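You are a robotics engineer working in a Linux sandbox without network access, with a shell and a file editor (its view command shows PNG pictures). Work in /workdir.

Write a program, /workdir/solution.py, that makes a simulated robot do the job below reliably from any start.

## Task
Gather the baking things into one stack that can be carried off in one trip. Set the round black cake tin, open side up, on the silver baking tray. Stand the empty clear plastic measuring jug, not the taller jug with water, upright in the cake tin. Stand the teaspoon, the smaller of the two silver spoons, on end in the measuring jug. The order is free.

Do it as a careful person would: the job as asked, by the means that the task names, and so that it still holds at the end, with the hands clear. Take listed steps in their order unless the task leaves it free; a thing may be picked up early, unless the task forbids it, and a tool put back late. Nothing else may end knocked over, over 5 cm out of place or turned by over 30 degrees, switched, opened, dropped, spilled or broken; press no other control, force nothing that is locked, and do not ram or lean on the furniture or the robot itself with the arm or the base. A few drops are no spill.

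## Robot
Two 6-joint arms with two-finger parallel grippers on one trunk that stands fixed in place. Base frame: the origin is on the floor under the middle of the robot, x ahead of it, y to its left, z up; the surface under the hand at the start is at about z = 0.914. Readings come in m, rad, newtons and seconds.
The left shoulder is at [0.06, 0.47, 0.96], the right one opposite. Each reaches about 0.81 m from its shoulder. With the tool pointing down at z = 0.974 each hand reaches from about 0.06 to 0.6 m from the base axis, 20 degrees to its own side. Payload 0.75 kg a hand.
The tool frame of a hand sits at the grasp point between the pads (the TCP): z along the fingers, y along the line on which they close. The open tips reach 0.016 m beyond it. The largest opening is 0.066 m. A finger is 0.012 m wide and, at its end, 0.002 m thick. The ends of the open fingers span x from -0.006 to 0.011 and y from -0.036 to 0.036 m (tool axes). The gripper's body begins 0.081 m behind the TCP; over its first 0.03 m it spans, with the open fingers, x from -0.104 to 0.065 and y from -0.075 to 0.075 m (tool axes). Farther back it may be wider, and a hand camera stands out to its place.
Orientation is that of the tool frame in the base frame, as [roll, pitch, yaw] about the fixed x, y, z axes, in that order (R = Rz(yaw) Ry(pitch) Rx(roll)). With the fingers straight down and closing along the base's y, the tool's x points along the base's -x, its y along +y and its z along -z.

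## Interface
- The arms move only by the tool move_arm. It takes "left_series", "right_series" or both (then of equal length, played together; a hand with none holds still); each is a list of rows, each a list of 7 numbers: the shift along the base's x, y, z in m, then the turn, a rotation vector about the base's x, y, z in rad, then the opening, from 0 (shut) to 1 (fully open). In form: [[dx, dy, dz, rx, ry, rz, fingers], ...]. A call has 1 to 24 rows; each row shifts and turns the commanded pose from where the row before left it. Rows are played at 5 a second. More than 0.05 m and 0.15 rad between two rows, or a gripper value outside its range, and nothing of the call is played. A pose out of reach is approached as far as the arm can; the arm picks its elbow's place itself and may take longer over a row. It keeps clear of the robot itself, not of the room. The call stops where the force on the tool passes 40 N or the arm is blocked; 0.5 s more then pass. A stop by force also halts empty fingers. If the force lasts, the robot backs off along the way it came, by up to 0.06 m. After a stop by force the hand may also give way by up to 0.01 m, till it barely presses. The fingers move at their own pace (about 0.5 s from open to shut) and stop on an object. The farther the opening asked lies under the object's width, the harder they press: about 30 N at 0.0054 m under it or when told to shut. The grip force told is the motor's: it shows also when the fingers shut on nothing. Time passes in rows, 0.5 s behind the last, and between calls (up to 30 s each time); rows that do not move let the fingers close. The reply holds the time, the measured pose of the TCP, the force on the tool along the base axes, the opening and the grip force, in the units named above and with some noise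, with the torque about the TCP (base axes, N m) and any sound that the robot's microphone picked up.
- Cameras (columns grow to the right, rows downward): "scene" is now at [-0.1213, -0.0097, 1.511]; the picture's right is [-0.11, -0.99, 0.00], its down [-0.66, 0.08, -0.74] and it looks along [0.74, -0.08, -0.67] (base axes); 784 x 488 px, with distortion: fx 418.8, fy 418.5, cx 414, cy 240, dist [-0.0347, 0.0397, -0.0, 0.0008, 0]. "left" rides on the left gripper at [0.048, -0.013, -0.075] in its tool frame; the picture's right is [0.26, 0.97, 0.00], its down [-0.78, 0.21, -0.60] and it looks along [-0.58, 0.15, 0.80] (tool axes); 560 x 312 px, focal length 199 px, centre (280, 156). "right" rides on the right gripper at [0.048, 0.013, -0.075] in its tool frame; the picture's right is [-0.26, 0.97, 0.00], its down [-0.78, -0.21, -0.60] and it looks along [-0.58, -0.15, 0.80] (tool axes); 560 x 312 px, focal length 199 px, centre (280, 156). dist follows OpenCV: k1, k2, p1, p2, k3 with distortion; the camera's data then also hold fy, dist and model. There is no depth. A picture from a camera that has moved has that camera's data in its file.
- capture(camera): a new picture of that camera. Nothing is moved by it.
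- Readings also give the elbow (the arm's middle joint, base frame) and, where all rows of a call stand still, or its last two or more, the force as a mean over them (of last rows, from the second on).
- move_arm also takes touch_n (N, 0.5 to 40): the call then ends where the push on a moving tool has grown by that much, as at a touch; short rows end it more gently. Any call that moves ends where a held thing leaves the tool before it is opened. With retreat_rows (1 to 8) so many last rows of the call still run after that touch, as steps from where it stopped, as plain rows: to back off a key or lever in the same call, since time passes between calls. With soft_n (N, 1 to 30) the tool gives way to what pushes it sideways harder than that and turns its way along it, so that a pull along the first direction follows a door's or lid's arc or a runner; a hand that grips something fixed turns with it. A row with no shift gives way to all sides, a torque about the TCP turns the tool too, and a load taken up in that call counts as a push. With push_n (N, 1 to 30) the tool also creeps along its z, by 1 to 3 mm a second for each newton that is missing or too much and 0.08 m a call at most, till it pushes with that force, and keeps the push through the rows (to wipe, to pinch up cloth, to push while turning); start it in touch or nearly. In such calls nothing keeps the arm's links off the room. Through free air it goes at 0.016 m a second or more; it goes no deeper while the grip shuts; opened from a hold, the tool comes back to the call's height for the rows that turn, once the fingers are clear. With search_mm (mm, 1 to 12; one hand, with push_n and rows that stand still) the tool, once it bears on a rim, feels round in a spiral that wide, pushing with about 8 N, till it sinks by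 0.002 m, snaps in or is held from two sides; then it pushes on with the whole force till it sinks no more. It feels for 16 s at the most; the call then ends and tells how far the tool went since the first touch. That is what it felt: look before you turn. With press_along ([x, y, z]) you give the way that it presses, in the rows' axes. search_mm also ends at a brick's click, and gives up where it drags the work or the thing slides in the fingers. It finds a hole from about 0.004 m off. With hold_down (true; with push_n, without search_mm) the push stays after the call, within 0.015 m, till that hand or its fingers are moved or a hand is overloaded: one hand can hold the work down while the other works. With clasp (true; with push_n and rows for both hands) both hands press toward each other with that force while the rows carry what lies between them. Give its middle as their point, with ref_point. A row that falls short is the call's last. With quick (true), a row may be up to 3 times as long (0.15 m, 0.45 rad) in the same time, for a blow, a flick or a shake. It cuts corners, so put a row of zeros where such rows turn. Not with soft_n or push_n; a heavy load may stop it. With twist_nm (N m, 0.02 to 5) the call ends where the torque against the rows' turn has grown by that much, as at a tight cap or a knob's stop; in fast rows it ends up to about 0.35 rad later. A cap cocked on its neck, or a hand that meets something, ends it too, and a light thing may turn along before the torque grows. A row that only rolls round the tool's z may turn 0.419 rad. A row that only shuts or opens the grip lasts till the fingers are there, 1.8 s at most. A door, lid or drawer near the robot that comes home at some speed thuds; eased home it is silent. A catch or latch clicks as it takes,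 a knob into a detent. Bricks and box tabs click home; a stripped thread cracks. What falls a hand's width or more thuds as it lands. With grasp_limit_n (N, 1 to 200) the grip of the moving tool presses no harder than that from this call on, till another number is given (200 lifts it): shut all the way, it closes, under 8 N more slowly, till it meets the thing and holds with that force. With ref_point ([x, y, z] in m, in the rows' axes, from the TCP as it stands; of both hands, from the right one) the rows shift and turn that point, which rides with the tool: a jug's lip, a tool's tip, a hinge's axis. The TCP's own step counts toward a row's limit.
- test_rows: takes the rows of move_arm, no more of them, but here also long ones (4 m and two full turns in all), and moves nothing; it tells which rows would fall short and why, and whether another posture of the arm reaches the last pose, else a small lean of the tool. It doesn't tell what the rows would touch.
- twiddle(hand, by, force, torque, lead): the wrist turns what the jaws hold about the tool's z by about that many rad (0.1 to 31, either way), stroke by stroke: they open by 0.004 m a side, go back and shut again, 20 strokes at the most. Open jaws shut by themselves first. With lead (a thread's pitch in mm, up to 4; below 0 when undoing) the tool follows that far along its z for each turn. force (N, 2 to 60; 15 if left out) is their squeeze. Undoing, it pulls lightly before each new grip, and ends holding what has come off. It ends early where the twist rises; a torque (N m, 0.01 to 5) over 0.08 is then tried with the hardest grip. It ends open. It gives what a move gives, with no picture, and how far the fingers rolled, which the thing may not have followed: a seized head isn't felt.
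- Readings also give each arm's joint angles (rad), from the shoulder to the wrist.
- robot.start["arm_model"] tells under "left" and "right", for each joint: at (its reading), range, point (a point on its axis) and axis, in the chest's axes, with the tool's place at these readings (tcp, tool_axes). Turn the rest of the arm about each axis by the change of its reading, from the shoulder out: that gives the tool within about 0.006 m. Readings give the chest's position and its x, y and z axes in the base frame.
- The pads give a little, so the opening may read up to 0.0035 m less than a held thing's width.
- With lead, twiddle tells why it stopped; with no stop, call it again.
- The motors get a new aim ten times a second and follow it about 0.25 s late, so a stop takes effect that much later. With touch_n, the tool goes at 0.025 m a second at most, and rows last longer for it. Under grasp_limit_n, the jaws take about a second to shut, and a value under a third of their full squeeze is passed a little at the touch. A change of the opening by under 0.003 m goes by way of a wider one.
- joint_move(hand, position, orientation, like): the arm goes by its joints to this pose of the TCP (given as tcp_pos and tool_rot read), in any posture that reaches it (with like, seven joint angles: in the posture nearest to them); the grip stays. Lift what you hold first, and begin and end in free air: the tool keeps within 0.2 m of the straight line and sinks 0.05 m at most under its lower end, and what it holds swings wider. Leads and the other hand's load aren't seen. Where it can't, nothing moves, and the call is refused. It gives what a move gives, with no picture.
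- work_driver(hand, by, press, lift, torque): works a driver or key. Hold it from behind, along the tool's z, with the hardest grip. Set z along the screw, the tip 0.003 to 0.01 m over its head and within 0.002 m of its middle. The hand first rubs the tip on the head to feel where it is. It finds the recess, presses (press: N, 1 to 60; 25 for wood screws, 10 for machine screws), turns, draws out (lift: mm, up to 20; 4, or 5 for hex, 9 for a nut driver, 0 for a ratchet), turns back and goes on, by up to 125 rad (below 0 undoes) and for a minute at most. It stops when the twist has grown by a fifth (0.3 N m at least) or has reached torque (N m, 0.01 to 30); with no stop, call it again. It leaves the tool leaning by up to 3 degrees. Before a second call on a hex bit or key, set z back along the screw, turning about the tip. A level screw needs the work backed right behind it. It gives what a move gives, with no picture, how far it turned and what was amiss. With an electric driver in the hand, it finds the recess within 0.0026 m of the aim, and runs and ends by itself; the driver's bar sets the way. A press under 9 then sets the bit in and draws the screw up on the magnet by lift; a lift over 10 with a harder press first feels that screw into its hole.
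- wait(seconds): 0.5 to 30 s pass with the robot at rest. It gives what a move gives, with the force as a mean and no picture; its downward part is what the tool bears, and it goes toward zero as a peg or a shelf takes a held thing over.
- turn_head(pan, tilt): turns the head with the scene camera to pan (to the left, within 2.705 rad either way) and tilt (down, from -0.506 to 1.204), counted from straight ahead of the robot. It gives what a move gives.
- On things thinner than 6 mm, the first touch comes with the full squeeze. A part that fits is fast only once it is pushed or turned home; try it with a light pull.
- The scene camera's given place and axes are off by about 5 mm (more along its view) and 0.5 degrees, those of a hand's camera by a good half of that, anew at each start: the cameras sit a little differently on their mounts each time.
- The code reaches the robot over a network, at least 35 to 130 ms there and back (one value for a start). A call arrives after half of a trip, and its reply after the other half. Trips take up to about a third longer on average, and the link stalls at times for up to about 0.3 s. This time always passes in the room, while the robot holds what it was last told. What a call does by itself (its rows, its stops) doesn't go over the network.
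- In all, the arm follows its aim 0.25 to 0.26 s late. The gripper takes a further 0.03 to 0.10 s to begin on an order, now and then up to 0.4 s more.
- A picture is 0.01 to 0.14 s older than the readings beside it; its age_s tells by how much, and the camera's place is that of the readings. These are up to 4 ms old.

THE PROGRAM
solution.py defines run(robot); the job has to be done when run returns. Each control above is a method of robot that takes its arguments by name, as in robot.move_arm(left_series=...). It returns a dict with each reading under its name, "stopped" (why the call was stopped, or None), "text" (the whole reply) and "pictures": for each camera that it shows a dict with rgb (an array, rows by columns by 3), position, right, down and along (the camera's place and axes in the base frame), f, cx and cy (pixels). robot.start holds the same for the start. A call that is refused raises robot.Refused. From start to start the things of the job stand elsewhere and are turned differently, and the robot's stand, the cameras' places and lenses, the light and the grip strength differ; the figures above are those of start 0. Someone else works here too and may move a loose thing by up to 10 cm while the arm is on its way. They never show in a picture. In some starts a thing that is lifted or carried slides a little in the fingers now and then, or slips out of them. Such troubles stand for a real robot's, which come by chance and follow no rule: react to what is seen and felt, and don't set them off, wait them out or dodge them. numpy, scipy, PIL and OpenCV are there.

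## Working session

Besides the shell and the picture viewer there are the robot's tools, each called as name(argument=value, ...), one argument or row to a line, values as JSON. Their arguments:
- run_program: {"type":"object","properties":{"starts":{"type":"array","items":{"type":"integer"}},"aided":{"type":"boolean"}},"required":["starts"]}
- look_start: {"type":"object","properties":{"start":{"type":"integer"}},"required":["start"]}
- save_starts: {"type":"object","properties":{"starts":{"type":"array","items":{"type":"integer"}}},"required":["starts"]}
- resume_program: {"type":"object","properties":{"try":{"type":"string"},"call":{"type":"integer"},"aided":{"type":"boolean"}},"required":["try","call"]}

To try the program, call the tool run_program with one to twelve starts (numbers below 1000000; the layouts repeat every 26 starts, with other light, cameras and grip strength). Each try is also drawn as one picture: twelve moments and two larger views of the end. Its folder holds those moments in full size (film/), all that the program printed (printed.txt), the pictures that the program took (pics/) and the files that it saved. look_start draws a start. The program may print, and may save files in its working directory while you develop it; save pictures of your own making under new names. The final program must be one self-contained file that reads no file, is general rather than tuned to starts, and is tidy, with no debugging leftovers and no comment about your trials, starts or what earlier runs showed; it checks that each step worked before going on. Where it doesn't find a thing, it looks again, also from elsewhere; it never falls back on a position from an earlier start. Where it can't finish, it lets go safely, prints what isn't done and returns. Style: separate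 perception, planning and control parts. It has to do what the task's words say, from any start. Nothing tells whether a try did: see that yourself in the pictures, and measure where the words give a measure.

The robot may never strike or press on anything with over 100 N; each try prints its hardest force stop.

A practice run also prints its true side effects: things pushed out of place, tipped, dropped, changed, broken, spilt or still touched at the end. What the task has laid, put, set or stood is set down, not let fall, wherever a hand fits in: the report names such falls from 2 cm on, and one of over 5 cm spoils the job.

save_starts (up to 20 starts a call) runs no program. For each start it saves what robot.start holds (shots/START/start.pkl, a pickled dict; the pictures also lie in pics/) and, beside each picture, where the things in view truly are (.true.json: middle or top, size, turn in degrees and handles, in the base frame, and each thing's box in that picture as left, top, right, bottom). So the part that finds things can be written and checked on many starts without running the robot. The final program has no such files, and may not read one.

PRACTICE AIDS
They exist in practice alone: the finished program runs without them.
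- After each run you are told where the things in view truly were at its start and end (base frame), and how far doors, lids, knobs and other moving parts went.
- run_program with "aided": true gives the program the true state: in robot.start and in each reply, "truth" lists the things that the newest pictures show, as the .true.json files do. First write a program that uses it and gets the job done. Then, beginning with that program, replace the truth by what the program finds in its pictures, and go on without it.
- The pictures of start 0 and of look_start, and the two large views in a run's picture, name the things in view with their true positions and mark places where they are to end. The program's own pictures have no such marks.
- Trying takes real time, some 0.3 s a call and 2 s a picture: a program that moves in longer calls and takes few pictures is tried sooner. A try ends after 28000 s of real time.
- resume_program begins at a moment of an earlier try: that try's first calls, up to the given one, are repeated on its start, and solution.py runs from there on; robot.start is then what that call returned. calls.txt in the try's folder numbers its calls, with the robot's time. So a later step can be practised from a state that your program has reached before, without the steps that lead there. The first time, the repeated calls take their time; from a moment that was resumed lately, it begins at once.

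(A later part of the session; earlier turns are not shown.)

```bash
cd /workdir && cat src/c_percep.py
```

```text
# ============================== perception ==============================

class View:
    """A picture with its camera model and a mask of the pixels that nothing is known to hide."""

    def __init__(self, picture):
        self.rgb = np.ascontiguousarray(picture["rgb"], np.uint8)
        self.log = np.log(self.rgb.astype(np.float32) + 10)
        self.known_slopes = {}
        self.position = np.array(picture["position"], float)
        u, _, vt = np.linalg.svd(np.stack([picture["right"], picture["down"], picture["along"]], 1))
        self.axes = u @ vt
        self.focal = np.array([picture["f"], picture.get("fy", picture["f"])], float)
        self.centre = np.array([picture["cx"], picture["cy"]], float) - 0.5
        self.dist = np.array(picture.get("dist", np.zeros(5)), float)
        self.usable = np.zeros(self.rgb.shape[:2], np.uint8)
        self.usable[5:-5, 5:-5] = 1
        self.least_share = 0.6  # an outline of which less is usable matches less well
        self.tint = None  # replaces a thing's own tint where it is not seen against the counter

    def distort(self, xy):
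        k1, k2, p1, p2, k3 = self.dist
        x, y = xy[..., 0], xy[..., 1]
        r2 = np.minimum(x * x + y * y, 3.0)
        radial = 1 + r2 * (k1 + r2 * (k2 + r2 * k3))
        return np.stack([x * radial + 2 * p1 * x * y + p2 * (r2 + 2 * x * x),
                         y * radial + 2 * p2 * x * y + p1 * (r2 + 2 * y * y)], -1)

    def project(self, points):
        local = (np.asarray(points) - self.position) @ self.axes
        xy = np.clip(local[..., :2] / np.maximum(local[..., 2:], 1e-3), -20, 20)
        return self.distort(xy) * self.focal + self.centre

    def scale(self, point):
        """Pixels per metre at a point."""
        return self.focal[0] / max((point - self.position) @ self.axes[:, 2], 0.03)

    def slopes(self, tint, blur):
        """The tinted picture's slopes to the right and downward."""
        tint = self.tint or tint
        if (tint, blur) not in self.known_slopes:
            image = self.log @ np.array(tint, np.float32)
            self.known_slopes[tint, blur] = [blur * ndimage.gaussian_filter(image, blur, order=o) for o in ((0, 1), (1, 0))]
        return self.known_slopes[tint, blur]

    def without(self, solids, margin):
        """A copy in which the given convex solids, grown by margin pixels, are masked out."""
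        hidden = np.zeros_like(self.usable)
        for corners in solids:
            ahead = corners[(corners - self.position) @ self.axes[:, 2] > 0.005]
            if len(ahead) > 2:
                cv2.fillConvexPoly(hidden, cv2.convexHull(np.round(self.project(ahead)).astype(np.int32)), 1)
        view = copy.copy(self)
        view.usable = self.usable * (cv2.dilate(hidden, np.ones((2 * margin + 1,) * 2, np.uint8)) == 0)
        return view


def sample(image, pixels, order=1):
    return ndimage.map_coordinates(image, [pixels[..., 1], pixels[..., 0]], order=order, mode="nearest")


def peaks(positions, scores, apart, count):
    """Indices of the best scores that lie some way apart."""
    chosen = []
    for i in np.argsort(-scores)[:3000]:
        if all(length(positions[i] - positions[j]) > apart for j in chosen):
            chosen.append(i)
            if len(chosen) == count:
                break
    return chosen


def area_points(spacing, z, around=None, radius=0.0):
    """A level grid over the work area, or over a disc around a point."""
    if around is None:
        return grid(np.arange(*WORK_AREA[0], spacing), np.arange(*WORK_AREA[1], spacing), [z])
    steps = np.arange(-int(radius / spacing), int(radius / spacing) + 1) * spacing
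    offsets = grid(steps, steps, [0.0])
    return flat(around) + z * UP + offsets[length(offsets) <= radius]


def best_of(places):
    return max(places, key=lambda place: place.match)


def outline_samples(view, shape, positions, axes, n):
    """For each position: outline points, their pixels, inward picture normals, visibility and usability."""
    points, tangents, inward, seen = shape.outline((view.position - positions) @ axes, n)
    points = positions[:, None] + points @ axes.T
    pixels = view.project(points)
    along = view.project(points + 1e-3 * tangents @ axes.T) - pixels
    normals = unit(np.stack([-along[..., 1], along[..., 0]], -1) + 1e-9)
    normals *= np.sign(np.sum(normals * (view.project(points + 1e-3 * inward @ axes.T) - pixels), -1, keepdims=True))
    return points, pixels, normals, seen, seen & (sample(view.usable, pixels, 0) > 0)


def edge_agreement(slope_images, pixels, normals):
    """1 where the picture rises clearly along the normal, 0 where it is flat or rises another way."""
    slope = np.stack([sample(image, pixels) for image in slope_images], -1)
    return (np.sum(slope * normals, -1) / np.hypot(length(slope), 0.012)) ** 3


def outline_match(view, shape, positions, axes, blur, n=40):
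    """How well the picture's edges follow the outline at each of the positions, from -1 to 1."""
    scores = []
    for i in range(0, len(positions), 2000):
        _, pixels, normals, seen, usable = outline_samples(view, shape, positions[i:i + 2000], axes, n)
        agreement = edge_agreement(view.slopes(shape.tint, blur), pixels, normals)
        scores.append(np.sum(agreement * usable, 1) / np.maximum(usable.sum(1), view.least_share * seen.sum(1)))
    return np.concatenate(scores)


def nearest_edges(view, shape, place, reach):
    """Outline points, how fast each crosses its edge as it moves, that edge's distance in pixels and its strength."""
    points, pixels, normals, _, usable = outline_samples(view, shape, place.position[None], place.axes, 100)
    points, pixels, normals = points[usable], pixels[usable], normals[usable]
    steps = np.arange(-reach, reach + 0.01, 0.2)
    probes = pixels[:, None] + steps[:, None] * normals[:, None]
    rise = sum(sample(image, probes) * normals[:, k, None] for k, image in enumerate(view.slopes(shape.tint, 0.8)))
    rise = ndimage.gaussian_filter1d(rise, 2.5, axis=1)
    best = np.argmax(rise * np.exp(-0.5 * (steps / reach) ** 2), 1)
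    strength = np.clip(rise[np.arange(len(best)), best] / 0.03, 0, 1) * (best > 0) * (best < len(steps) - 1)
    rates = np.stack([np.sum((view.project(points + 1e-4 * e) - pixels) * normals, -1) / 1e-4 for e in np.eye(3)], 1)
    return points, rates, steps[best], strength


def fit_outline(views, shape, guess, spread, prior=None, pivot=None, reaches=(6, 4, 3, 2, 2)):
    """Moves guess onto the pictures' edges. Spread tells how far it may shift, and turn about pivot, from prior."""
    prior = prior or guess
    pivot = prior.position if pivot is None else pivot
    stiffness = np.asarray(spread, float) ** -2

    def placed(x):
        swing = turn(x[3:])
        return Place(pivot + swing @ (prior.position - pivot) + x[:3], swing @ prior.axes)

    x = np.concatenate([np.zeros(3), rotvec_of(guess.axes @ prior.axes.T)])
    x[:3] = guess.position - placed(x).position
    for reach in reaches:
        points, rates, distance, strength = map(np.concatenate, zip(*(nearest_edges(v, shape, placed(x), reach) for v in views)))
        jacobian = np.hstack([rates, np.cross(points - pivot - x[:3], rates)])
        change = np.zeros(6)
        for tolerance in np.array([1.0, 0.6, 0.35, 0.3]) * reach:
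            weight = 0.45 * strength / (1 + ((distance - jacobian @ change) / tolerance) ** 2) ** 2
            change = np.linalg.solve(jacobian.T @ (weight[:, None] * jacobian) + np.diag(stiffness),
                                     jacobian.T @ (weight * distance) - stiffness * x)
        x = x + change
    place = placed(x)
    place.match = np.mean([outline_match(view, shape, place.position[None], place.axes, 1.0, 100) for view in views])
    return place


STANDING = (0.05, 0.05, 0.0005, 0.002, 0.002, 0.3)


def find_vessel(view, vessel, z=COUNTER_Z, around=None, radius=0.0):
    """The best match for a vessel that stands upright at height z."""
    positions = area_points(0.01 if around is None else 0.006, z, around, radius)
    scores = outline_match(view, vessel, positions, np.eye(3), 1.8)
    fit = best_of(fit_outline([view], vessel, Place(positions[i]), STANDING) for i in peaks(positions, scores, 0.02, 5))
    return Place(fit.position, match=fit.match)


def find_tray(view, around=None, radius=0.0):
    positions = area_points(0.016, COUNTER_Z, around, radius)
    yaws = np.radians(np.arange(-90, 90, 6))
    scores = np.array([outline_match(view, TRAY, positions, about(2, yaw), 3.0, 24) for yaw in yaws])
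    guesses = [Place(positions[i], about(2, yaws[np.argmax(scores[:, i])])) for i in peaks(positions, scores.max(0), 0.02, 10)]
    fit = best_of(fit_outline([view], TRAY, guess, (0.05, 0.05, 0.006, 0.002, 0.002, 0.3), reaches=(10, 7, 5, 3, 2, 2))
                  for guess in guesses)
    return Place(fit.position, about(2, fit.yaw), fit.match)


def find_again(view, shape, known):
    """Where a standing thing is now: its known place, unless another one nearby matches clearly better."""
    view = copy.copy(view)
    view.least_share = 0.3
    near = find_tray(view, known.position, 0.12) if shape is TRAY else find_vessel(view, shape, known.position[2], known.position, 0.12)
    same = outline_match(view, shape, area_points(0.0015, known.position[2], known.position, 0.005), known.axes, 1.0, 100).max()
    if near.match < max(same + 0.1, 0.5) or length(flat(near.position - known.position)) < 0.007:
        return known
    return near.shifted((known.position - near.position) * UP)


def past(view, shape, place):
    """The view without what a thing covers."""
    return view.without([place.to_base(shape.hull())], 3)


def into_tin(view, tin):
    """The view for a thing that stands in the tin."""
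    view = view.without(tin.to_base(TIN.near_wall(tin.to_own(view.position))), 2)
    view.tint = BRIGHT
    return view


def find_jug(view, tin, left_in_tin=None):
    """The measuring jug with the way its handle points, whether it stands on the counter or in the tin."""
    outside, inside = past(view, TIN, tin), into_tin(view, tin)
    on_counter = find_vessel(outside, JUG)
    in_tin = find_vessel(inside, JUG, tin.position[2] + TIN.floor, tin.position, 0.05)
    if on_counter.match > in_tin.match + (0.35 if left_in_tin else 0.2):  # less of the jug shows in the tin
        return with_handle([outside], on_counter, np.inf)
    if left_in_tin:
        return with_handle([inside], Place(in_tin.position, left_in_tin.axes, in_tin.match), 0.7)
    return with_handle([inside], in_tin, np.inf)


def find_from_hand(view, shape, expected, tcp):
    """Finds a thing in a hand camera's view, which may be off by a shift and by a turn about the TCP."""
    across = np.linalg.svd((expected.position + UP * shape.height / 2 - view.position)[None])[2][1:]
    steps = np.linspace(-0.045, 0.045, 19)
    positions = expected.position + grid(steps, steps) @ across
    scores = outline_match(view, shape, positions, expected.axes, 2.5)
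    return best_of(fit_outline([view], shape, Place(positions[i], expected.axes), (0.012, 0.012, 0.008, 0.03, 0.03, 0.03),
                               expected, tcp, (12, 9, 6, 4, 3, 2, 2)) for i in peaks(positions, scores, 0.009, 8))


def find_pinched(view, vessel, stood, tcp):
    """Finds a standing vessel that closing fingers at the TCP have drawn a little from where it stood."""
    return fit_outline([view], vessel, stood, (0.006, 0.006, 0.001, 0.03, 0.03, 0.12), pivot=tcp, reaches=(10, 8, 6, 4, 3, 2, 2))


def find_held(views, vessel, expected, tcp, play):
    """Finds a vessel that hangs from the TCP, up to about play metres sideways from where it is expected."""
    steps = np.linspace(-2.5, 2.5, 11) * play
    positions = expected.position + grid(steps, steps, np.arange(-0.06, 0.02, 0.006))
    scores = sum(outline_match(view, vessel, positions, expected.axes, 2.0) for view in views)
    return best_of(fit_outline(views, vessel, Place(positions[i], expected.axes), (play, play, 0.012, 0.07, 0.07, 0.05),
                               expected, tcp, (8, 6, 4, 3, 2, 2)) for i in peaks(positions, scores, 0.011, 8))


HANDLE_YAWS = np.radians(np.arange(-180, 180, 2.0))


def handle_evidence(view, jug):
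    """For each of HANDLE_YAWS, how clearly the view shows both edges of the jug's handle there."""
    axes = jug.axes @ about(2, HANDLE_YAWS - jug.yaw)
    tangent = unit(np.gradient(JUG_HANDLE, axis=0))
    centre = jug.position + np.einsum("mij,nj->mni", axes, JUG_HANDLE)
    thin = np.einsum("mij,nj->mni", axes, np.cross(tangent, [0, 1, 0]))
    across = unit(np.cross(np.einsum("mij,nj->mni", axes, tangent), centre - view.position))
    half = np.hypot(JUG_HANDLE_SECTION[0] * np.sum(across * thin, -1), JUG_HANDLE_SECTION[1] * np.sum(across * axes[:, None, :, 1], -1))
    slope_images, sides = view.slopes(PALE, 1.0), []
    for side in (-1, 1):
        pixels = view.project(centre + side * half[..., None] * across)
        agreement = edge_agreement(slope_images, pixels, unit(view.project(centre) - pixels + 1e-9))
        sides.append(np.mean(agreement * sample(view.usable, pixels, 0), 1))
    return np.minimum(*sides)


def with_handle(views, jug, doubt):
    """The jug turned about its axis to where its handle shows, within about doubt radians."""
    evidence = sum(handle_evidence(view, jug) for view in views) - (wrap(HANDLE_YAWS - jug.yaw) / doubt) ** 2
    return Place(jug.position, jug.axes @ about(2, HANDLE_YAWS[np.argmax(evidence)] - jug.yaw), jug.match)


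def propped(positions, axes, things):
    """Positions and axes of level teaspoons, tipped up on their bowls by the walls of the things that their handles cross."""
    pivot, reach = np.array([0.058, 0.0, 0.0]), np.linspace(0.02, 0.128, 28)
    feet = positions + axes @ pivot
    under = feet[:, None] - reach[:, None] * axes[:, None, :, 0]
    walls = np.max([(shape.wall_distance(place.to_own(under)) < 0.0025) * shape.height for shape, place in things.items()], 0)
    lift = np.maximum(walls - np.interp(reach, [0.036, 0.04, 0.11], [TRAY.height, 0.008, 0.0]), 0)
    axes = axes @ about(1, np.minimum(np.arctan2(lift, reach), np.arccos(reach / reach[-1])).max(1))
    return feet - axes @ pivot, axes


class Silhouettes:
    """An image, from 0 to 1, of where a view shows small things that lie around a point or rest on the props."""

    def __init__(self, view, point, image, usable, least_share=0.8, props=None):
        self.view, self.scale, self.image, self.usable = view, view.scale(point), image, usable
        self.least_share, self.props = least_share, props

    def matcher(self, spoon, blur):
        """A function that correlates the silhouettes with a spoon lying at each of some positions and axes."""
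        points, wanted, weights = spoon.pattern(1.5 * blur, blur)
        image = ndimage.gaussian_filter(self.image, blur * self.scale)

        def match(positions, axes):
            if self.props:
                positions, axes = propped(positions, axes, self.props)
            pixels = self.view.project(riding(positions, axes, points))
            weight = (sample(self.usable, pixels, 0) + 1e-6) * weights
            share = weight.sum(1) / weights.sum()
            weight /= weight.sum(1, keepdims=True)
            seen = sample(image, pixels)
            seen = seen - np.sum(weight * seen, 1, keepdims=True)
            model = wanted - np.sum(weight * wanted, 1, keepdims=True)
            spread = np.sqrt((np.sum(weight * seen ** 2, 1) + 0.08 ** 2) * np.sum(weight * model ** 2, 1))
            return np.sum(weight * seen * model, 1) / spread * np.minimum(1, share / self.least_share)

        return match


def grey_silhouettes(view, point, radius, least_share=0.8):
    """Narrow things that are greyer than the counter's wood. Shadows do not count, nor does the soft glare in a near view."""
    scale, log = view.scale(point), np.log(ndimage.gaussian_filter(view.rgb.astype(np.float32), (0.5, 0.5, 0)) + 3)
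    grey = log @ np.array([-1.5, 1.0, 0.5], np.float32)
    smooth, wide, long = cv2.medianBlur(grey, 5), int(0.05 * scale) + 1, int(0.11 * scale)
    ground = ndimage.grey_opening(smooth, (wide, wide))
    pixels = view.project(area_points(radius / 30, COUNTER_Z, point, radius))
    wood = np.percentile(np.append(sample(ground, pixels)[sample(view.usable, pixels, 0) > 0], 0), 20)
    usable = view.usable * (ground < wood + 0.3)
    for end in np.round(long * level(np.radians(np.arange(0, 180, 5)))[:, :2]).astype(int):
        line = cv2.line(np.zeros((2 * long + 1,) * 2, np.uint8), (long - end).tolist(), (long + end).tolist(), 1)
        ground = np.maximum(ground, cv2.dilate(cv2.erode(smooth, line, borderValue=-9), line[::-1, ::-1]))
    image = np.clip((np.abs(grey - ground - 0.02) - 0.04) / 0.14, 0, 1)
    if scale > 1200:
        sharp = np.clip(ndimage.gaussian_gradient_magnitude(view.log.mean(-1), 0.8) / 0.025 - 1, 0, 1)
        disc = cv2.getStructuringElement(cv2.MORPH_ELLIPSE, (int(0.015 * scale) | 1,) * 2)
        image = np.minimum(image, cv2.morphologyEx(sharp * usable, cv2.MORPH_CLOSE, disc))
    return Silhouettes(view, point, image, usable, least_share)


ANY_TINT = np.vstack([np.eye(3), -np.eye(3)])


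def change(before, after, tints, play=1):
    """How far each pixel of a log picture, tinted in some ways, lies above those within play pixels of it in another."""
    old, new = (ndimage.gaussian_filter((log - np.median(log, (0, 1))) @ np.transpose(tints), (0.6, 0.6, 0)) for log in (before, after))
    return np.max(new - ndimage.maximum_filter(old, (2 * play + 1, 2 * play + 1, 1)), -1)


def new_silhouettes(before, after, point, props, shift):
    """Small things that have come into a view since an earlier one and are brighter or of another hue, unlike shadows.
    What was there before may have moved by shift."""
    tints, play = [(0.3, 0.3, 0.3), (-1.5, 0.3, 1.3), (1.5, -0.2, -1.1)], int(np.clip(shift * after.scale(point) + 1.5, 2, 8))
    surroundings = np.log(cv2.medianBlur(after.rgb, 31) + 10.0)
    rise = np.minimum(change(before.log, after.log, tints, play), 2 * change(surroundings, after.log, tints) - 0.03)
    return Silhouettes(after, point, ndimage.grey_closing(np.clip(rise / 0.1 - 0.3, 0, 1), (4, 4)), after.usable, props=props)


def climb(score, steps, rounds):
    """Pattern search from zero for the parameters that score best; score rates rows of parameters."""
    moves = grid(*[[0.0, -s, s] if s else [0.0] for s in steps])
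    x, value = np.zeros(len(steps)), 0.0
    for _ in range(6 * rounds):
        values = score(x + moves)
        best = np.argmax(values)
        x, value = x + moves[best], values[best]
        if best == 0:
            moves, rounds = moves / 2, rounds - 1
            if not rounds:
                break
    return x, value


def slid(spoon, x):
    """Positions and axes of a lying spoon after rows of shifts along and across it and turns."""
    return spoon.position + x[:, :2] @ spoon.axes.T[:2], about(2, x[:, 2]) @ spoon.axes


def fit_spoon(silhouettes, spoon, guess, trials=np.zeros((1, 3)), doubt=np.inf):
    """Slides and turns a lying spoon onto the picture, from the best of some trial moves on.
    Doubt is the shift along the spoon that would cost the whole match."""
    coarse, fine = (silhouettes.matcher(spoon, blur) for blur in (0.003, max(0.8 / silhouettes.scale, 0.001)))

    def score(match, x):
        return match(*slid(guess, x)) - (x[:, 0] / doubt) ** 2

    first = trials[np.argmax(score(coarse, trials))]
    x, value = climb(lambda x: score(fine, first + x), (0.004, 0.002, 0.04), 3)
    (position,), (axes,) = slid(guess, (first + x)[None])
    return Place(position, axes, value)


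CUTLERY_RANGE = 1.0  # from farther away, kinds of cutlery look more and more alike


def best_teaspoon(silhouettes, sites, rivals=(), doubted=()):
    """The best match for a teaspoon that lies with its bowl near one of the sites, leaving out those that
    rival cutlery explains better. A match counts for less at the doubted positions."""
    view, ring = silhouettes.view, level(np.arange(12) * np.pi / 6)
    inner, outer = (sample(silhouettes.image * silhouettes.usable, view.project(sites[:, None] + r * ring)).mean(1) for r in (0.008, 0.03))
    match = silhouettes.matcher(TEASPOON, 0.003)
    axes = about(2, np.radians(np.arange(0, 360, 4)))
    guesses = []
    for site in sites[peaks(sites, inner - outer, 0.005, 150)]:
        scores = match(site - axes @ SPOON_BOWL, axes)
        best = np.argmax(scores)
        guesses.append(Place(site - axes[best] @ SPOON_BOWL, axes[best], scores[best]))
    found, shifts = [], grid(np.arange(-0.024, 0.01, 0.006), [0], [0])
    for i in peaks(np.array([g.position for g in guesses]), np.array([g.match for g in guesses]), 0.015, 6):
        fit = fit_spoon(silhouettes, TEASPOON, guesses[i])
        unrivalled = all(fit_spoon(silhouettes, rival, fit, shifts).match < fit.match for rival in rivals)
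        found.append(Place(fit.position, fit.axes, unrivalled * fit.match / max(length(fit.position - view.position) / CUTLERY_RANGE, 1)))
    return max(found, key=lambda spoon: spoon.match - 0.1 * sum(length(flat(spoon.position - p)) < 0.03 for p in doubted))


def find_teaspoon(view, around, radius, rivals, doubted=()):
    """The teaspoon on the bare counter."""
    sites = area_points(0.006, COUNTER_Z + SPOON_BOWL[2], around, radius)
    return best_teaspoon(grey_silhouettes(view, sites.mean(0), radius + 0.04 if radius else 0.3), sites, rivals, doubted)


def find_fallen_teaspoon(before, stood, after, things, around, radius, doubted):
    """The teaspoon where it did not lie before, which may be on or against the things; stood tells where they were then."""
    shift = max(length(things[s].to_base(s.hull()) - stood[s].to_base(s.hull())).max() for s in (TRAY, TIN))
    sites = area_points(0.006, COUNTER_Z + 0.01, around, radius)
    spoon = best_teaspoon(new_silhouettes(before, after, around, things, shift), sites, doubted=doubted)
    (position,), (axes,) = propped(spoon.position[None], spoon.axes[None], things)
    return Place(position, axes, spoon.match)


def find_teaspoon_handle(view, expected):
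    """The teaspoon in a close view, placed by its handle: away from the fingers, the camera's error of aim tells more."""
    trials = grid(np.linspace(-0.03, 0.03, 21), np.linspace(-0.021, 0.021, 15), [-0.08, 0, 0.08])
    return fit_spoon(grey_silhouettes(view, expected.position, 0.06, 0.35), TEASPOON_HANDLE, expected, trials, 0.065)


def find_hanging_teaspoon(before, after, expected, pivot):
    """The teaspoon in the fingers, where it may have swung about the pivot, a point in its own axes."""
    image = np.clip(change(before.log, after.log, ANY_TINT) / 0.12 - 0.3, 0, 1)
    match = Silhouettes(after, expected.position, image, after.usable, 0.3).matcher(TEASPOON, 0.0025)
    across = np.linalg.svd((expected.position - after.position)[None])[2][1:]
    x = grid(*[np.linspace(-0.021, 0.021, 19)] * 2, np.arange(0, 0.7, 0.06))
    axes = expected.axes @ about(1, x[:, 2])
    positions = expected.to_base(pivot) - axes @ pivot
    scores = match(positions + x[:, :2] @ across, axes) - (length(x[:, :2]) / 0.07) ** 2
    best = np.argmax(scores)
    return Place(positions[best], axes[best], scores[best])


def bareness(view, points):
    """For each set of points on the counter, the share at which the view shows nothing but smooth wood."""
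    colour, edges = ndimage.gaussian_filter(view.log @ PALE, 1.0), ndimage.gaussian_gradient_magnitude(view.log.mean(-1), 1.0)
    pixels = view.project(points)
    seen = sample(colour, pixels)
    bare = (np.abs(seen - np.median(seen)) < 0.2) & (sample(ndimage.maximum_filter(edges, 5), pixels) < 0.03)
    return np.mean(bare | (sample(view.usable, pixels, 0) == 0), -1)


def spoon_evidence(before, after, jug):
    """The largest share of a line from the jug's floor to its wall along which two views from one place differ."""
    changed = ndimage.maximum_filter(change(before.log, after.log, ANY_TINT) > 0.06, 3)
    x, y, heading, slant = grid(*[np.linspace(-0.04, 0.04, 9)] * 2, np.radians(np.arange(0, 360, 15)), np.arange(0.1, 0.9, 0.07)).T
    feet = np.stack([x, y, np.full_like(x, JUG.floor)], -1)
    along = np.sin(slant)[:, None] * level(heading) + np.outer(np.cos(slant), UP)
    lines = feet[:, None] + np.linspace(0, 2 * TEASPOON.half_length, 40)[:, None] * along[:, None]
    lines = lines[np.abs(length(flat(lines[:, -1])) - JUG.top + 0.008) < 0.01]
    return sample(changed.astype(np.uint8), after.project(jug.to_base(lines)), 0).mean(1).max()
```

```bash
cd /workdir && cat src/d_plan.py src/e_control.py
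```

```text
# ============================== planning ==============================

class Setback(Exception):
    """A step did not go as planned; the scene has to be looked at afresh."""


def tool_axes(heading, lean=0.0, bank=0.0):
    """Fingers down and camera facing heading; lean swings the fingers that way, bank to the left of it."""
    return about(2, heading) @ about(0, bank) @ about(1, -np.asarray(lean)) @ np.diag([-1.0, 1.0, -1.0])


def gripper_points(width):
    """Points on the fingers and on the body of the gripper, in tool axes."""
    edges = np.concatenate([finger_corners(side, width).reshape(3, 4, 3) for side in (-1, 1)], 1)
    fingers = np.concatenate([np.linspace(edges[0], edges[1], 11), np.linspace(edges[1], edges[2], 4)[1:]]).reshape(-1, 3)
    return fingers, np.concatenate(GRIPPER_BODY)


class Kinematics:
    """Closed-form model of one arm. A posture is the swivel, the slopes of upper arm and forearm,
    and the twist, bend and roll of the wrist."""

    def __init__(self, start, side):
        model = start["arm_model"][side]
        joints = np.array(model["point"])
        self.shoulder = joints[1] + np.array(start["chest position"])
        self.upper, self.fore = length(joints[3] - joints[1]), length(joints[5] - joints[3])
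        self.hand = length(np.array(model["tcp"]) - joints[5])
        self.bend_limit, self.roll_limit = model["range"][5][1], model["range"][6][1]

    def wrist(self, position, axes):
        return position - self.hand * axes[..., 2] - self.shoulder

    def posture(self, position, axes):
        wrist = self.wrist(position, axes)
        a, b, span = self.upper, self.fore, length(wrist)
        rise = np.arcsin(wrist[..., 2] / span)
        upper = rise + np.arccos(np.clip((a * a + span * span - b * b) / (2 * a * span), -1, 1))
        fore = rise - np.arccos(np.clip((b * b + span * span - a * a) / (2 * b * span), -1, 1))
        m = np.swapaxes(about(2, bearing(wrist)) @ about(1, np.pi / 2 - fore), -1, -2) @ axes
        return np.stack([bearing(wrist), upper, fore, bearing(m[..., 2]), np.arccos(np.clip(m[..., 2, 2], -1, 1)),
                         np.arctan2(m[..., 2, 1], -m[..., 2, 0])], -1)

    def pose(self, posture):
        swivel, upper, fore, twist, bend, roll = np.moveaxis(posture, -1, 0)
        axes = about(2, swivel) @ about(1, np.pi / 2 - fore) @ about(2, twist) @ about(1, bend) @ about(2, roll)
        out = self.upper * np.cos(upper) + self.fore * np.cos(fore)
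        up = self.upper * np.sin(upper) + self.fore * np.sin(fore)
        return self.shoulder + out[..., None] * level(swivel) + up[..., None] * UP + self.hand * axes[..., 2], axes

    def strain(self, position, axes):
        """0 for a pose well inside the arm's ranges, 1 at the edge of what it can do."""
        wrist = self.wrist(position, axes)
        twist, bend, roll = np.moveaxis(self.posture(position, axes)[..., 3:], -1, 0)
        bend_limit = self.bend_limit - 0.45 * np.clip(-np.cos(roll), 0, 1)  # the bracket meets the forearm
        return np.maximum(0, np.max([
            (length(wrist) - self.upper - self.fore + 0.07) / 0.052, (0.15 - length(flat(wrist))) / 0.08,
            (bend - bend_limit + 0.3) / 0.23, (0.45 - bend) / 0.3,
            (np.abs(roll) - self.roll_limit + 0.2) / 0.13, (np.abs(twist) - 2.0) / 0.7], 0))

    def stretched(self, tool):
        return length(self.wrist(tool.position, tool.axes)) > self.upper + self.fore - 0.05

    def within_reach(self, position, axes):
        """The positions, drawn in toward the shoulder where the elbow would be straight."""
        wrist = self.wrist(position, axes)
        farthest = np.sqrt(np.maximum((self.upper + self.fore - 0.009) ** 2 - wrist[..., 2] ** 2, 0))
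        return position - unit(flat(wrist)) * np.maximum(length(flat(wrist)) - farthest, 0)[..., None]

    def solids(self, tool, width):
        """Convex solids that cover the arm, for masking it out of pictures."""
        swivel, upper = self.posture(tool.position, tool.axes)[:2]
        elbow = self.shoulder + self.upper * (np.cos(upper) * level(swivel) + np.sin(upper) * UP)
        wrist = self.shoulder + self.wrist(tool.position, tool.axes)
        ball = 0.05 * unit(grid(*[[-1, 1e-6, 1]] * 3))
        links = [np.concatenate([a + ball, b + ball]) for a, b in ((self.shoulder, elbow), (elbow, wrist))]
        return links + [tool.to_base(part) for part in GRIPPER_BODY + [finger_corners(side, width) for side in (-1, 1)]]


def effort(strain):
    return 2 * strain ** 3 + 20 * np.maximum(strain - 1, 0)


def crowding(distance, wanted):
    """Cost of a clearance that is smaller than wanted."""
    return 4 * np.maximum(1 - distance / wanted, 0) ** 2


def solid_distance(own, shape):
    """Distance of points, given in a thing's own axes, from that thing taken as solid."""
    above = own[..., 2] - shape.height
    if shape is TRAY:
        beside = np.max(np.abs(own[..., :2]) - shape.half, -1)
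    else:
        beside = length(flat(own)) - shape.rim
    distance = np.hypot(np.maximum(above, 0), np.maximum(beside, 0)) + np.minimum(np.maximum(above, beside), 0)
    return np.minimum(distance, handle_distance(own)) if shape is JUG else distance


def handle_distance(own):
    return length(own - np.clip(own, [0.055, -0.011, 0.025], [0.101, 0.011, 0.137]))


def clearance(points, things):
    """The smallest distance of each set of points from the things, a dict of shapes and their places."""
    distances = [solid_distance(place.to_own(points), shape).min(-1) for shape, place in things.items()]
    return np.min(distances + [np.ones(points.shape[:-2])], 0)


def fingertip_z(tool, width):
    return tool.to_base(gripper_points(width)[0])[:, 2].min()


def fingers_hemmed_in(tool, width, things):
    return clearance(tool.to_base(gripper_points(width)[0]), things) < 0.01 or fingertip_z(tool, width) < COUNTER_Z + 0.025


def plan_travel(kin, start, goal, things, carried):
    """Tool poses along a sweep of the joints, arched as far as the gripper and the carried points need."""
    a, b = kin.posture(start.position, start.axes), kin.posture(goal.position, goal.axes)
    s = np.linspace(0, 1, 61)
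    arches = np.arange(0, 0.61, 0.05)
    postures = a + s[:, None] * (b - a) + np.multiply.outer(np.outer(arches, np.sin(np.pi * s).clip(0) ** 0.7), [0, 1, 1, 0, 0, 0])
    positions, axes = kin.pose(postures)
    points = riding(positions, axes, np.concatenate([*gripper_points(MAX_OPENING), carried]))
    room = np.minimum(clearance(points, things), points[..., 2].min(-1) - COUNTER_Z - 0.03)
    wanted = np.minimum(0.045, np.minimum(room[:, :1] + 0.15 * s, room[:, -1:] + 0.15 * s[::-1]))
    best = np.argmin(np.max(wanted - room, 1) + 0.02 * arches)
    return [Place(p, r) for p, r in zip(positions[best], axes[best])]


def plan_rest(kin):
    """A pose out at the arm's own side, where it hides nothing from the scene camera."""
    swivel = 0.6 * np.sign(kin.shoulder[1])
    return Place(kin.shoulder + 0.22 * level(swivel) + 0.25 * UP, tool_axes(swivel, 0.15))


def plan_search(kin):
    """High poses from which the hand camera sees the counter ahead of the arm and ahead of the robot's middle."""
    swivels = -np.sign(kin.shoulder[1]) * np.array([0.1, 0.7])
    return [Place(kin.shoulder + 0.42 * level(swivel) + 0.3 * UP, tool_axes(swivel, 0.6)) for swivel in swivels]


def plan_look(kin, target, distance, heading, lean, things, carried):
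    """A tool pose from which the hand camera sees target between the fingertips, or past them if they are shut."""
    sight = np.array([-0.18, 0, 0.98] if len(carried) else [-0.36, 0, 0.93])
    swing, leans, far = grid(np.radians(np.arange(-180, 180, 10)), np.arange(-0.5, 0.9, 0.05), [0.85, 1.0, 1.15, 1.3]).T
    axes = tool_axes(heading + swing, leans)
    positions = target - apply(axes, np.array([0.048, 0, -0.075]) + np.outer(far * distance, sight))
    points = riding(positions, axes, np.concatenate([*gripper_points(MAX_OPENING), carried]))
    room = np.minimum(clearance(points, things), points[..., 2].min(-1) - COUNTER_Z - 0.02)
    best = np.argmin(effort(kin.strain(positions, axes)) + 3 * crowding(room, 0.035)
                     + 0.5 * swing ** 2 + 2 * (leans - lean) ** 2 + 5 * (far - 1) ** 2)
    return Place(positions[best], axes[best])


def pinch_poses(vessel, depth, around, side, lean):
    """Tool poses, from the vessel's foot, that pinch its wall depth below the rim at the bearing around."""
    heading = around - side * np.pi / 2
    z = vessel.height - depth
    ahead = 0.45 * depth * np.tan(lean)  # centres the leaning pads on the curved wall
    positions = (vessel.radius(z) - 0.001) * level(around) + ahead[..., None] * level(heading) + z * UP
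    return positions, tool_axes(heading, lean, -side * np.arctan(vessel.taper))


def raised(kin, positions, axes, feet, height, radius, tipping):
    """Tool poses raised with what they carry, and swung about its feet toward the shoulder, which shortens the reach."""
    tipping = np.asarray(tipping)[..., None]
    swing = turn(tipping * np.cross(UP, unit(flat(kin.shoulder - feet))))
    return feet + apply(swing, positions - feet) + (height + radius * np.sin(tipping)) * UP, swing @ axes


def plan_hover(kin, low, foot, height, radius):
    """The pose that holds a thing height above where low stands it, tipped no more than the reach calls for."""
    tipping = np.arange(0, 0.8, 0.025)
    positions, axes = raised(kin, low.position, low.axes, foot, height, radius, tipping)
    best = np.argmin(effort(kin.strain(positions, axes)) + 4 * tipping + 10 * tipping ** 2)
    return Place(positions[best], axes[best])


Transfer = namedtuple("Transfer", "grip middle yaw")
PINCH_DEPTH = {TIN: 0.028, JUG: 0.021}
CARRY_HEIGHT = {TIN: TRAY.height + 0.075, JUG: TIN.height + 0.055}  # clears the support even if it slides to the fingertips


def seat(vessel, middle, yaw):
    """Where the foot goes for a place centred on middle: the jug's body and handle get the same room."""
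    return middle - (0.022 if vessel is JUG else 0.0) * level(yaw)


def way_out(axes, vessel, room):
    """The shift that takes pinching fingers up and back until their tips have so much room above the rim."""
    way = UP - axes[..., 2]
    return way / way[..., 2:] * (PINCH_DEPTH[vessel] + TIP_REACH + room)


def jug_place_cost(kin, feet, yaw, tin):
    """The jug needs room in the tin; the hand that brings the spoon needs it near, with the handle out of the way."""
    extent = np.maximum(length(flat(feet - tin.position)) + JUG.radius(TIN.height), length(flat(feet + 0.101 * level(yaw) - tin.position)))
    return (3 * crowding(TIN.foot - extent, 0.021) + effort(np.maximum(length(flat(feet - kin.shoulder)) - 0.57, 0) / 0.075)
            + 0.3 * crowding(np.abs(wrap(yaw - bearing(kin.shoulder - feet))), 0.9))


def plan_transfer(kin, vessel, middles, things):
    """Chooses how to pinch a vessel, on which of the middles to set it down (the first is the best)
    and how it is turned there. The grip is the tool in the vessel's axes."""
    source = things[vessel]
    around, side, lean = grid(np.radians(np.arange(-180, 180, 10)), [-1, 1], np.arange(0, 0.95, 0.1)).T
    offsets, own_axes = pinch_poses(vessel, PINCH_DEPTH[vessel], around, side, lean)
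    picks, axes = source.to_base(offsets), source.axes @ own_axes
    fingers, body = (riding(picks, axes, part) for part in gripper_points(MAX_OPENING))
    points = np.concatenate([fingers, body], 1)
    strain = np.max([kin.strain(picks + shift, axes) for shift in (0, 0.04 * UP, way_out(axes, vessel, 0.03))], 0)
    cost = (effort(strain) + 1.5 * lean ** 3 + 0.1 * kin.posture(picks, axes)[:, 5] ** 2
            + crowding(clearance(points, {s: p for s, p in things.items() if s is not vessel}), 0.02)
            + crowding(vessel.wall_distance(source.to_own(body)).min(-1), 0.012))
    if vessel is JUG:
        cost += (crowding(handle_distance(source.to_own(points)).min(-1), 0.02)
                 + 3 * crowding(np.abs(around), 1.1) + 3 * crowding(np.pi - np.abs(around), 1.1))
    pick, which, swing = grid(np.argsort(cost)[:150], range(len(middles)), np.radians(np.arange(-120, 121, 10))).T
    pick, middle, yaw = pick.astype(int), middles[which.astype(int)], source.yaw + swing
    feet = seat(vessel, middle, yaw)
    low, low_axes = feet + apply(about(2, yaw), offsets[pick]), about(2, yaw) @ own_axes[pick]
    far_strain = np.max([kin.strain(low, low_axes), kin.strain(low + way_out(low_axes, vessel, 0.02), low_axes),
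                         kin.strain(*raised(kin, low, low_axes, feet, CARRY_HEIGHT[vessel], vessel.foot, 0.2))], 0)
    cost = cost[pick] + effort(far_strain) + 0.1 * swing ** 2 + 0.12 * which ** 2
    if vessel is JUG:
        cost += jug_place_cost(kin, feet, yaw, things[TIN])
    best = np.argmin(cost)
    if max(strain[pick[best]], far_strain[best]) > 1.2:
        return None
    return Transfer(Place(offsets[pick[best]], own_axes[pick[best]]), middle[best], yaw[best])


def between(start, end, share):
    """The pose that lies a share of the way from start to end."""
    return Place(start.position + share * (end.position - start.position),
                 turn(share * rotvec_of(end.axes @ start.axes.T)) @ start.axes)


def plan_carry(kin, vessel, held, tool, transfer):
    """Tool poses that level the held vessel, raise it before it nears its place and bring it above that place."""
    end = Place(seat(vessel, transfer.middle, transfer.yaw), about(2, transfer.yaw))
    start = Place(flat(held.position) + end.position * UP, about(2, held.yaw))
    midway = between(start, end, max(1 - 0.25 / (length(end.position - start.position) + 1e-6), 0) if vessel is JUG else 0.0)
    return [plan_hover(kin, place.carrying(held.relative(tool)), place.position, CARRY_HEIGHT[vessel], vessel.foot)
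            for place in (midway, end)]


def stands_on_tray(tin, tray):
    return bool(np.all(np.abs(tray.to_own(tin.position)[:2]) < TRAY.half - TIN.foot - 0.005))


def stands_in_tin(jug, tin):
    return length(flat(jug.position - tin.position)) < 0.055


def plan_tin_places(tray, jug_shoulder):
    """Places for the tin along the tray: from its middle, or what the arm with the jug reaches, toward the robot."""
    shoulder = flat(tray.to_own(jug_shoulder))
    along, across = np.clip([1.4, 0.4] * (length(shoulder) - np.array([0.6, 0.64])), 0, [0.06, 0.008])
    return tray.to_base(grid(np.sign(shoulder[0]) * np.arange(along, 0.061, 0.015), [np.sign(shoulder[1]) * across], [TRAY.floor]))


def plan_jug_places(tin, shoulder):
    """Places for the jug: from the tin's middle a little toward the arm."""
    return tin.position + TIN.floor * UP + np.outer([0, 0.008, 0.016], unit(flat(shoulder - tin.position)))


SPOON_OPENING = 0.038
SPOON_GRIP = np.array([-0.045, 0.0, 0.003])
SPOON_TIP = np.array([TEASPOON.half_length, 0.0, 0.008])
SPOON_END = np.array([-TEASPOON.half_length, 0.0, 0.003])
FINGERTIPS = np.array([0.001, 0.0, TIP_REACH])

Insertion = namedtuple("Insertion", "above inside cost")
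IMPOSSIBLE = 100


def plan_insertion(kin, held, things):
    """Tool poses above and in the jug for a spoon that lies at held in tool axes. It ends on its bowl's tip,
    slanting a little the way the fingers point."""
    jug, side = things[JUG], np.sign(held.axes[0, 0])
    upright = np.arccos(held.axes[2, 0])
    swing, slant, ahead, gap = grid(np.arange(-1.5, 1.6, 0.25), np.arange(0.15, 0.46, 0.05), np.arange(-0.02, 0.016, 0.005),
                                    [0.005, 0.007, 0.01, 0.014, 0.019, 0.026, 0.034, 0.042]).T
    pointing = bearing(jug.position - kin.shoulder) + swing
    axes = tool_axes(pointing + np.pi * (side < 0), side * (upright - slant))
    feet = jug.position + ahead[:, None] * level(pointing) + np.outer(JUG.floor + gap, UP)
    positions = feet - axes @ held.to_base(SPOON_TIP)
    fingers, body = (riding(positions, axes, part) for part in gripper_points(0.014))
    own = jug.to_own(fingers)
    room = np.min([JUG.wall_distance(own).min(-1), handle_distance(own).min(-1), clearance(body, things),
                   JUG.top - 0.009 - length(flat(jug.to_own(positions + axes @ held.to_base(SPOON_END))))], 0)
    strain = np.maximum(kin.strain(positions, axes), kin.strain(positions + 0.015 * UP, axes))
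    cost = (effort(strain) + 3 * crowding(room, 0.01) + (gap / 0.011) ** 2 + 0.3 * swing ** 2 + 12 * (slant - 0.23) ** 2
            + ((ahead - 0.008) / 0.016) ** 2 + IMPOSSIBLE * ((strain > 1.2) | (room < 0.003)))
    best = np.argmin(cost)
    inside = Place(positions[best], axes[best])
    return Insertion(plan_hover(kin, inside, feet[best], JUG.height + 0.036 - gap[best], 0.0), inside, cost[best])


def squared(spoon, tool):
    """The spoon as fingers that close on its handle leave it: between their tips and along their pads."""
    along = np.cross(tool.axes[:, 1], UP)
    axes = about(2, bearing(along * np.sign(along @ spoon.axes[:, 0])))
    tips = tool.to_base(FINGERTIPS)
    return Place(tips - axes @ [spoon.to_own(tips)[0], 0, SPOON_GRIP[2]], axes)


def plan_spoon_grip(kin, spoon, things):
    """The tool, in the spoon's axes, with its fingertips on the surface either side of the handle. It leans
    so that the fingers point toward the bowl, which lets the spoon hang deep in the jug."""
    if spoon.tilt > 0.05 or clearance(spoon.to_base([SPOON_BOWL, SPOON_END]), things) < 0:
        return None
    skew, options = np.arange(-0.8, 0.81, 0.05), []
    bowls = spoon.to_base(SPOON_GRIP) + level(spoon.yaw + skew)[:, None] * np.array([[0.05], [0.08], [0.11]])
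    for side, lean in grid([1, -1], [0.6, 0.5, 0.7, 0.4]):
        axes = tool_axes(spoon.yaw + np.pi * (side > 0) + skew, -side * lean)
        positions = spoon.to_base(SPOON_GRIP) - axes @ FINGERTIPS
        fingers, body = (riding(positions, axes, part) for part in gripper_points(SPOON_OPENING))
        strain = np.maximum(kin.strain(positions, axes), kin.strain(positions + 0.035 * UP, axes))
        room = np.min([clearance(body, things), clearance(fingers, things) + 0.01, body[..., 2].min(-1) - COUNTER_Z - 0.006], 0)
        cost = (effort(strain) + 3 * crowding(room, 0.025) + (10 + 20 * crowding(clearance(bowls, things), 0.025)) * skew ** 2
                + IMPOSSIBLE * ((strain > 1.15) | (room < 0.008)))
        best = np.argmin(cost)
        if cost[best] < IMPOSSIBLE:
            tool = Place(positions[best], axes[best])
            insertion = plan_insertion(kin, tool.relative(squared(spoon, tool)), things)
            options.append((cost[best] + 3 * (side < 0) + insertion.cost, tool))
            if options[-1][0] < 2:
                break
    cost, tool = min(options, key=lambda option: option[0], default=(IMPOSSIBLE, None))
    return spoon.relative(tool) if cost < IMPOSSIBLE else None


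NARROW_OPENING = 0.03


def plan_cramped_grip(kin, spoon, things):
    """The tool, in the spoon's axes, for whichever grip on its handle has the most room."""
    along, aside, side, skew, lean, bank = grid(np.arange(-0.052, 0.01, 0.014), [-0.004, 0, 0.004], [0, np.pi], np.linspace(-0.6, 0.6, 5),
                                                np.linspace(-0.6, 0.6, 7), np.linspace(-0.45, 0.45, 7)).T
    axes = tool_axes(spoon.yaw + side + skew, lean, bank)
    tips = spoon.to_base(np.stack([along, aside, np.full_like(along, SPOON_GRIP[2])], -1))
    positions = tips - axes @ FINGERTIPS
    points = riding(positions, axes, np.concatenate(gripper_points(NARROW_OPENING)))
    gap = riding(tips, axes, grid([0], np.linspace(-0.55, 0.55, 9) * NARROW_OPENING, [0]))
    to_tin = TIN.wall_distance(things[TIN].to_own(np.concatenate([points, gap - 0.012 * UP], 1))).min(-1)
    to_jug = clearance(points, {JUG: things[JUG]})
    to_tray = TRAY.wall_distance(things[TRAY].to_own(gap)).min(-1) + np.maximum(tips[:, 2] - COUNTER_Z - 2 * TRAY.height, 0)
    strain = np.maximum(kin.strain(positions, axes), kin.strain(positions - 0.05 * axes[..., 2], axes))
    slant = np.arccos(np.clip(-axes[..., 2] @ spoon.axes[:, 2], -1, 1))
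    cost = (effort(strain) + crowding(to_tin, 0.012) + crowding(to_jug, 0.02) + crowding(to_tray, 0.014)
            + 3 * skew ** 2 + slant ** 2 + 5 * bank ** 2 + (aside / 0.005) ** 2 + ((along + 0.02) / 0.04) ** 2
            + IMPOSSIBLE * ((strain > 1.15) | (to_tin < 0.001) | (to_jug < 0.005) | (slant > 0.85)))
    best = np.argmin(cost)
    return spoon.relative(Place(positions[best], axes[best])) if cost[best] < IMPOSSIBLE else None


def plan_bare_spot(kin, tray, view):
    """A point on the bare counter beside the tray, on the arm's side."""
    sites = tray.to_base(np.sign(tray.to_own(kin.shoulder)) * grid([0.03, 0.06, 0.0, 0.09], TRAY.half[1] + np.array([0.15, 0.12]), [0.0]))
    bare = bareness(view, sites[:, None] + area_points(0.008, 0.0, np.zeros(3), 0.085))
    return sites[np.argmax(bare - 0.002 * np.arange(len(sites)))]


def plan_laying(kin, grip, spot, things):
    """How to lay a spoon in this grip down on the spot, so that it can be gripped well afterwards."""
    yaw = np.radians(np.arange(0, 360, 15))
    axes, cost = about(2, yaw), 0.1 * wrap(yaw - bearing(spot - kin.shoulder)) ** 2
    for hand in (grip, Place(SPOON_GRIP + TIP_REACH * UP, tool_axes(np.pi, -0.6))):
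        positions, turned = spot + axes @ hand.position, axes @ hand.axes
        points = riding(positions, turned, np.concatenate(gripper_points(SPOON_OPENING)))
        cost += effort(kin.strain(positions + 0.03 * UP, turned)) + 3 * crowding(clearance(points, things), 0.04)
    return Place(spot, axes[np.argmin(cost)])


def plan_turning_up(kin, held, inside, spot):
    """Tool poses that hold the spoon as it goes into the jug, but over the spot: low, then high enough to cross the stack."""
    tip = inside.carrying(held).to_base(SPOON_TIP)
    swing = about(2, bearing(spot - kin.shoulder) - bearing(tip - kin.shoulder))
    return [Place(spot + height * UP + swing @ (inside.position - tip), swing @ inside.axes) for height in (0.045, JUG.height + 0.05)]


# ============================== control ==============================

class Arm:
    """One arm. Its pose is kept in the scene camera's frame: the reading less the error seen last."""

    def __init__(self, robot, side):
        self.robot, self.side = robot, side
        self.kin = Kinematics(robot.start, side)
        self.opening = self.approach_opening = MAX_OPENING
        self.load, self.felt_loss = None, False
        self.forget_error()
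        self.read(robot.start)

    def read(self, reply):
        self.reading = Place(reply[f"{self.side}_tcp_pos"], Rotation.from_euler("xyz", reply[f"{self.side}_tool_rot"]).as_matrix())
        self.width = reply[f"{self.side}_grip_width"]

    @property
    def tool(self):
        return Place(self.reading.position - self.shift_error, self.reading.axes @ self.turn_error.T)

    @property
    def holding(self):
        return self.opening == 0 and self.width > 0.00055

    @property
    def may_hold(self):
        """A spoon that has rolled flat between the pads hardly parts them."""
        return self.load and (self.holding or (self.load.shape is TEASPOON and not self.felt_loss))

    @property
    def carried(self):
        """Points on what the hand carries, in tool axes."""
        return self.load.place.to_base(self.load.shape.hull()) if self.load else np.zeros((0, 3))

    def align(self, seen, known):
        """Takes the reading's error from a thing that the hand camera has at seen and that stands at known;
        tells whether that error is small enough to be believed."""
        tool = known.carrying(seen.relative(self.tool))
        if length(self.reading.position - tool.position) > 0.035:
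            return False
        self.shift_error, self.turn_error = self.reading.position - tool.position, tool.axes.T @ self.reading.axes
        return True

    def forget_error(self):
        self.shift_error, self.turn_error = np.zeros(3), np.eye(3)

    def look(self):
        view = View(self.robot.capture(camera=self.side)["pictures"][self.side])
        camera = self.tool.carrying(self.reading.relative(Place(view.position, view.axes)))
        view.position, view.axes = camera.position, camera.axes
        return view.without([self.tool.to_base(finger_corners(side, self.width)) for side in (-1, 1)], 8)

    def play(self, rows, **options):
        """Plays rows of shifts and turns; tells why they were stopped, if they were."""
        rows = [[*map(float, row), self.opening / MAX_OPENING] for row in rows]
        for i in range(0, len(rows), 24):
            try:
                reply = self.robot.move_arm(**{f"{self.side}_series": rows[i:i + 24]}, **options)
            except self.robot.Refused as refusal:
                raise Setback(str(refusal)) from refusal
            self.read(reply)
            if reply["stopped"]:
                return reply["stopped"]
        return None

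    def rows_through(self, poses, step, spin, ease=True):
        """Rows that pass through the poses at up to step metres and spin radians each, easing in and out."""
        poses = [self.tool] + list(poses)
        positions, turns = np.array([p.position for p in poses]), Rotation.from_matrix([p.axes for p in poses])
        spans = np.maximum(length(np.diff(positions, axis=0)) / step, (turns[1:] * turns[:-1].inv()).magnitude() / spin)
        marks = np.concatenate([[0], np.cumsum(spans + 1e-6)])
        pace = np.ones(int(np.ceil(marks[-1])))
        if ease:
            pace = np.concatenate([[0.5], pace[1:], [0.5]])
        times = np.minimum(np.concatenate([[0], np.cumsum(pace)]) * marks[-1] / pace.sum(), marks[-1])
        positions = np.stack([np.interp(times, marks, column) for column in positions.T], 1)
        turns = Slerp(marks, turns)(times)
        positions[1:] = self.kin.within_reach(positions[1:] + self.shift_error, turns[1:].as_matrix() @ self.turn_error) - self.shift_error
        return np.hstack([np.diff(positions, axis=0), (turns[1:] * turns[:-1].inv()).as_rotvec()])

    def move(self, *poses, step=0.03, spin=0.12):
        for _ in range(2):
            held = self.load and self.holding
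            stopped = self.play(self.rows_through(poses, step, spin))
            if held and not self.holding:
                self.felt_loss = bool(stopped)
                raise Setback(f"the {self.load.shape.name} is not in the fingers")
            if not stopped:
                return
            if not self.kin.stretched(self.reading):  # at a stretch, the joints' friction alone reads as a large force
                break
            poses = poses[np.argmin([length(pose.position - self.tool.position) for pose in poses]):]
        raise Setback(stopped)

    def settle(self, pose, step=0.015, tolerance=0.004):
        """Moves to a pose and takes up what the soft joints leave of the way."""
        for _ in range(3):
            if length(pose.position - self.tool.position) < tolerance and length(rotvec_of(pose.axes @ self.tool.axes.T)) < 0.06:
                return
            self.move(pose, step=step)
        if length(pose.position - self.tool.position) > tolerance + 0.012:
            raise Setback(f"the {self.side} hand did not get where it was sent")

    def travel(self, goal, things):
        step, spin = (0.03, 0.11) if self.load else (0.045, 0.14)
        self.approach_opening = self.opening or self.approach_opening
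        self.move(*plan_travel(self.kin, self.tool, goal, things, self.carried), step=step, spin=spin)

    def set_opening(self, opening):
        self.opening = opening
        self.play([np.zeros(6)])

    def press_down(self, rows):
        stopped = self.play([np.zeros(6)] * rows, push_n=4, press_along=[0, 0, -1])
        if stopped:
            raise Setback(stopped)

    def sink(self, rows, lowest):
        """Goes down until the tool, or what it holds, bears lightly on something; tells whether it did above lowest."""
        self.press_down(rows)
        while self.tool.position[2] > lowest:
            before = self.tool.position[2]
            self.press_down(4)
            if before - self.tool.position[2] < 0.0012:
                return True
        return False

    def touch_down(self, z):
        """Sets the fingertips on the surface at height z and takes the reading's error from that.
        Beyond the surface's edge they stop a little below it."""
        reach = self.tool.position[2] - fingertip_z(self.tool, self.width)
        if self.sink(10, z + reach - 0.018):
            self.shift_error = self.shift_error + (self.tool.position[2] - reach - z) * UP

    def shut_on_surface(self):
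        """Shuts the fingers by steps with their tips kept on the surface, so that they catch a flat thing by its edges.
        If it rolls up instead, they let it fall back once."""
        for _ in range(2):
            for self.opening, rows in ((0.016, 6), (0.0125, 2), (0.009, 2), (0, 4)):
                self.press_down(rows)
            if self.width > 0.004 or not self.holding:
                return

    def rise(self, way, step=0.015):
        """Shifts the tool by way, and again if the soft joints leave it much too low."""
        goal = self.tool.shifted(way)
        for _ in range(3):
            self.move(goal, step=step)
            if self.tool.position[2] > goal.position[2] - 0.018:
                return

    def let_go(self, opening, way):
        """Opens the fingers and draws them away."""
        self.load, self.felt_loss = None, False
        self.set_opening(opening)
        self.rise(way)
```

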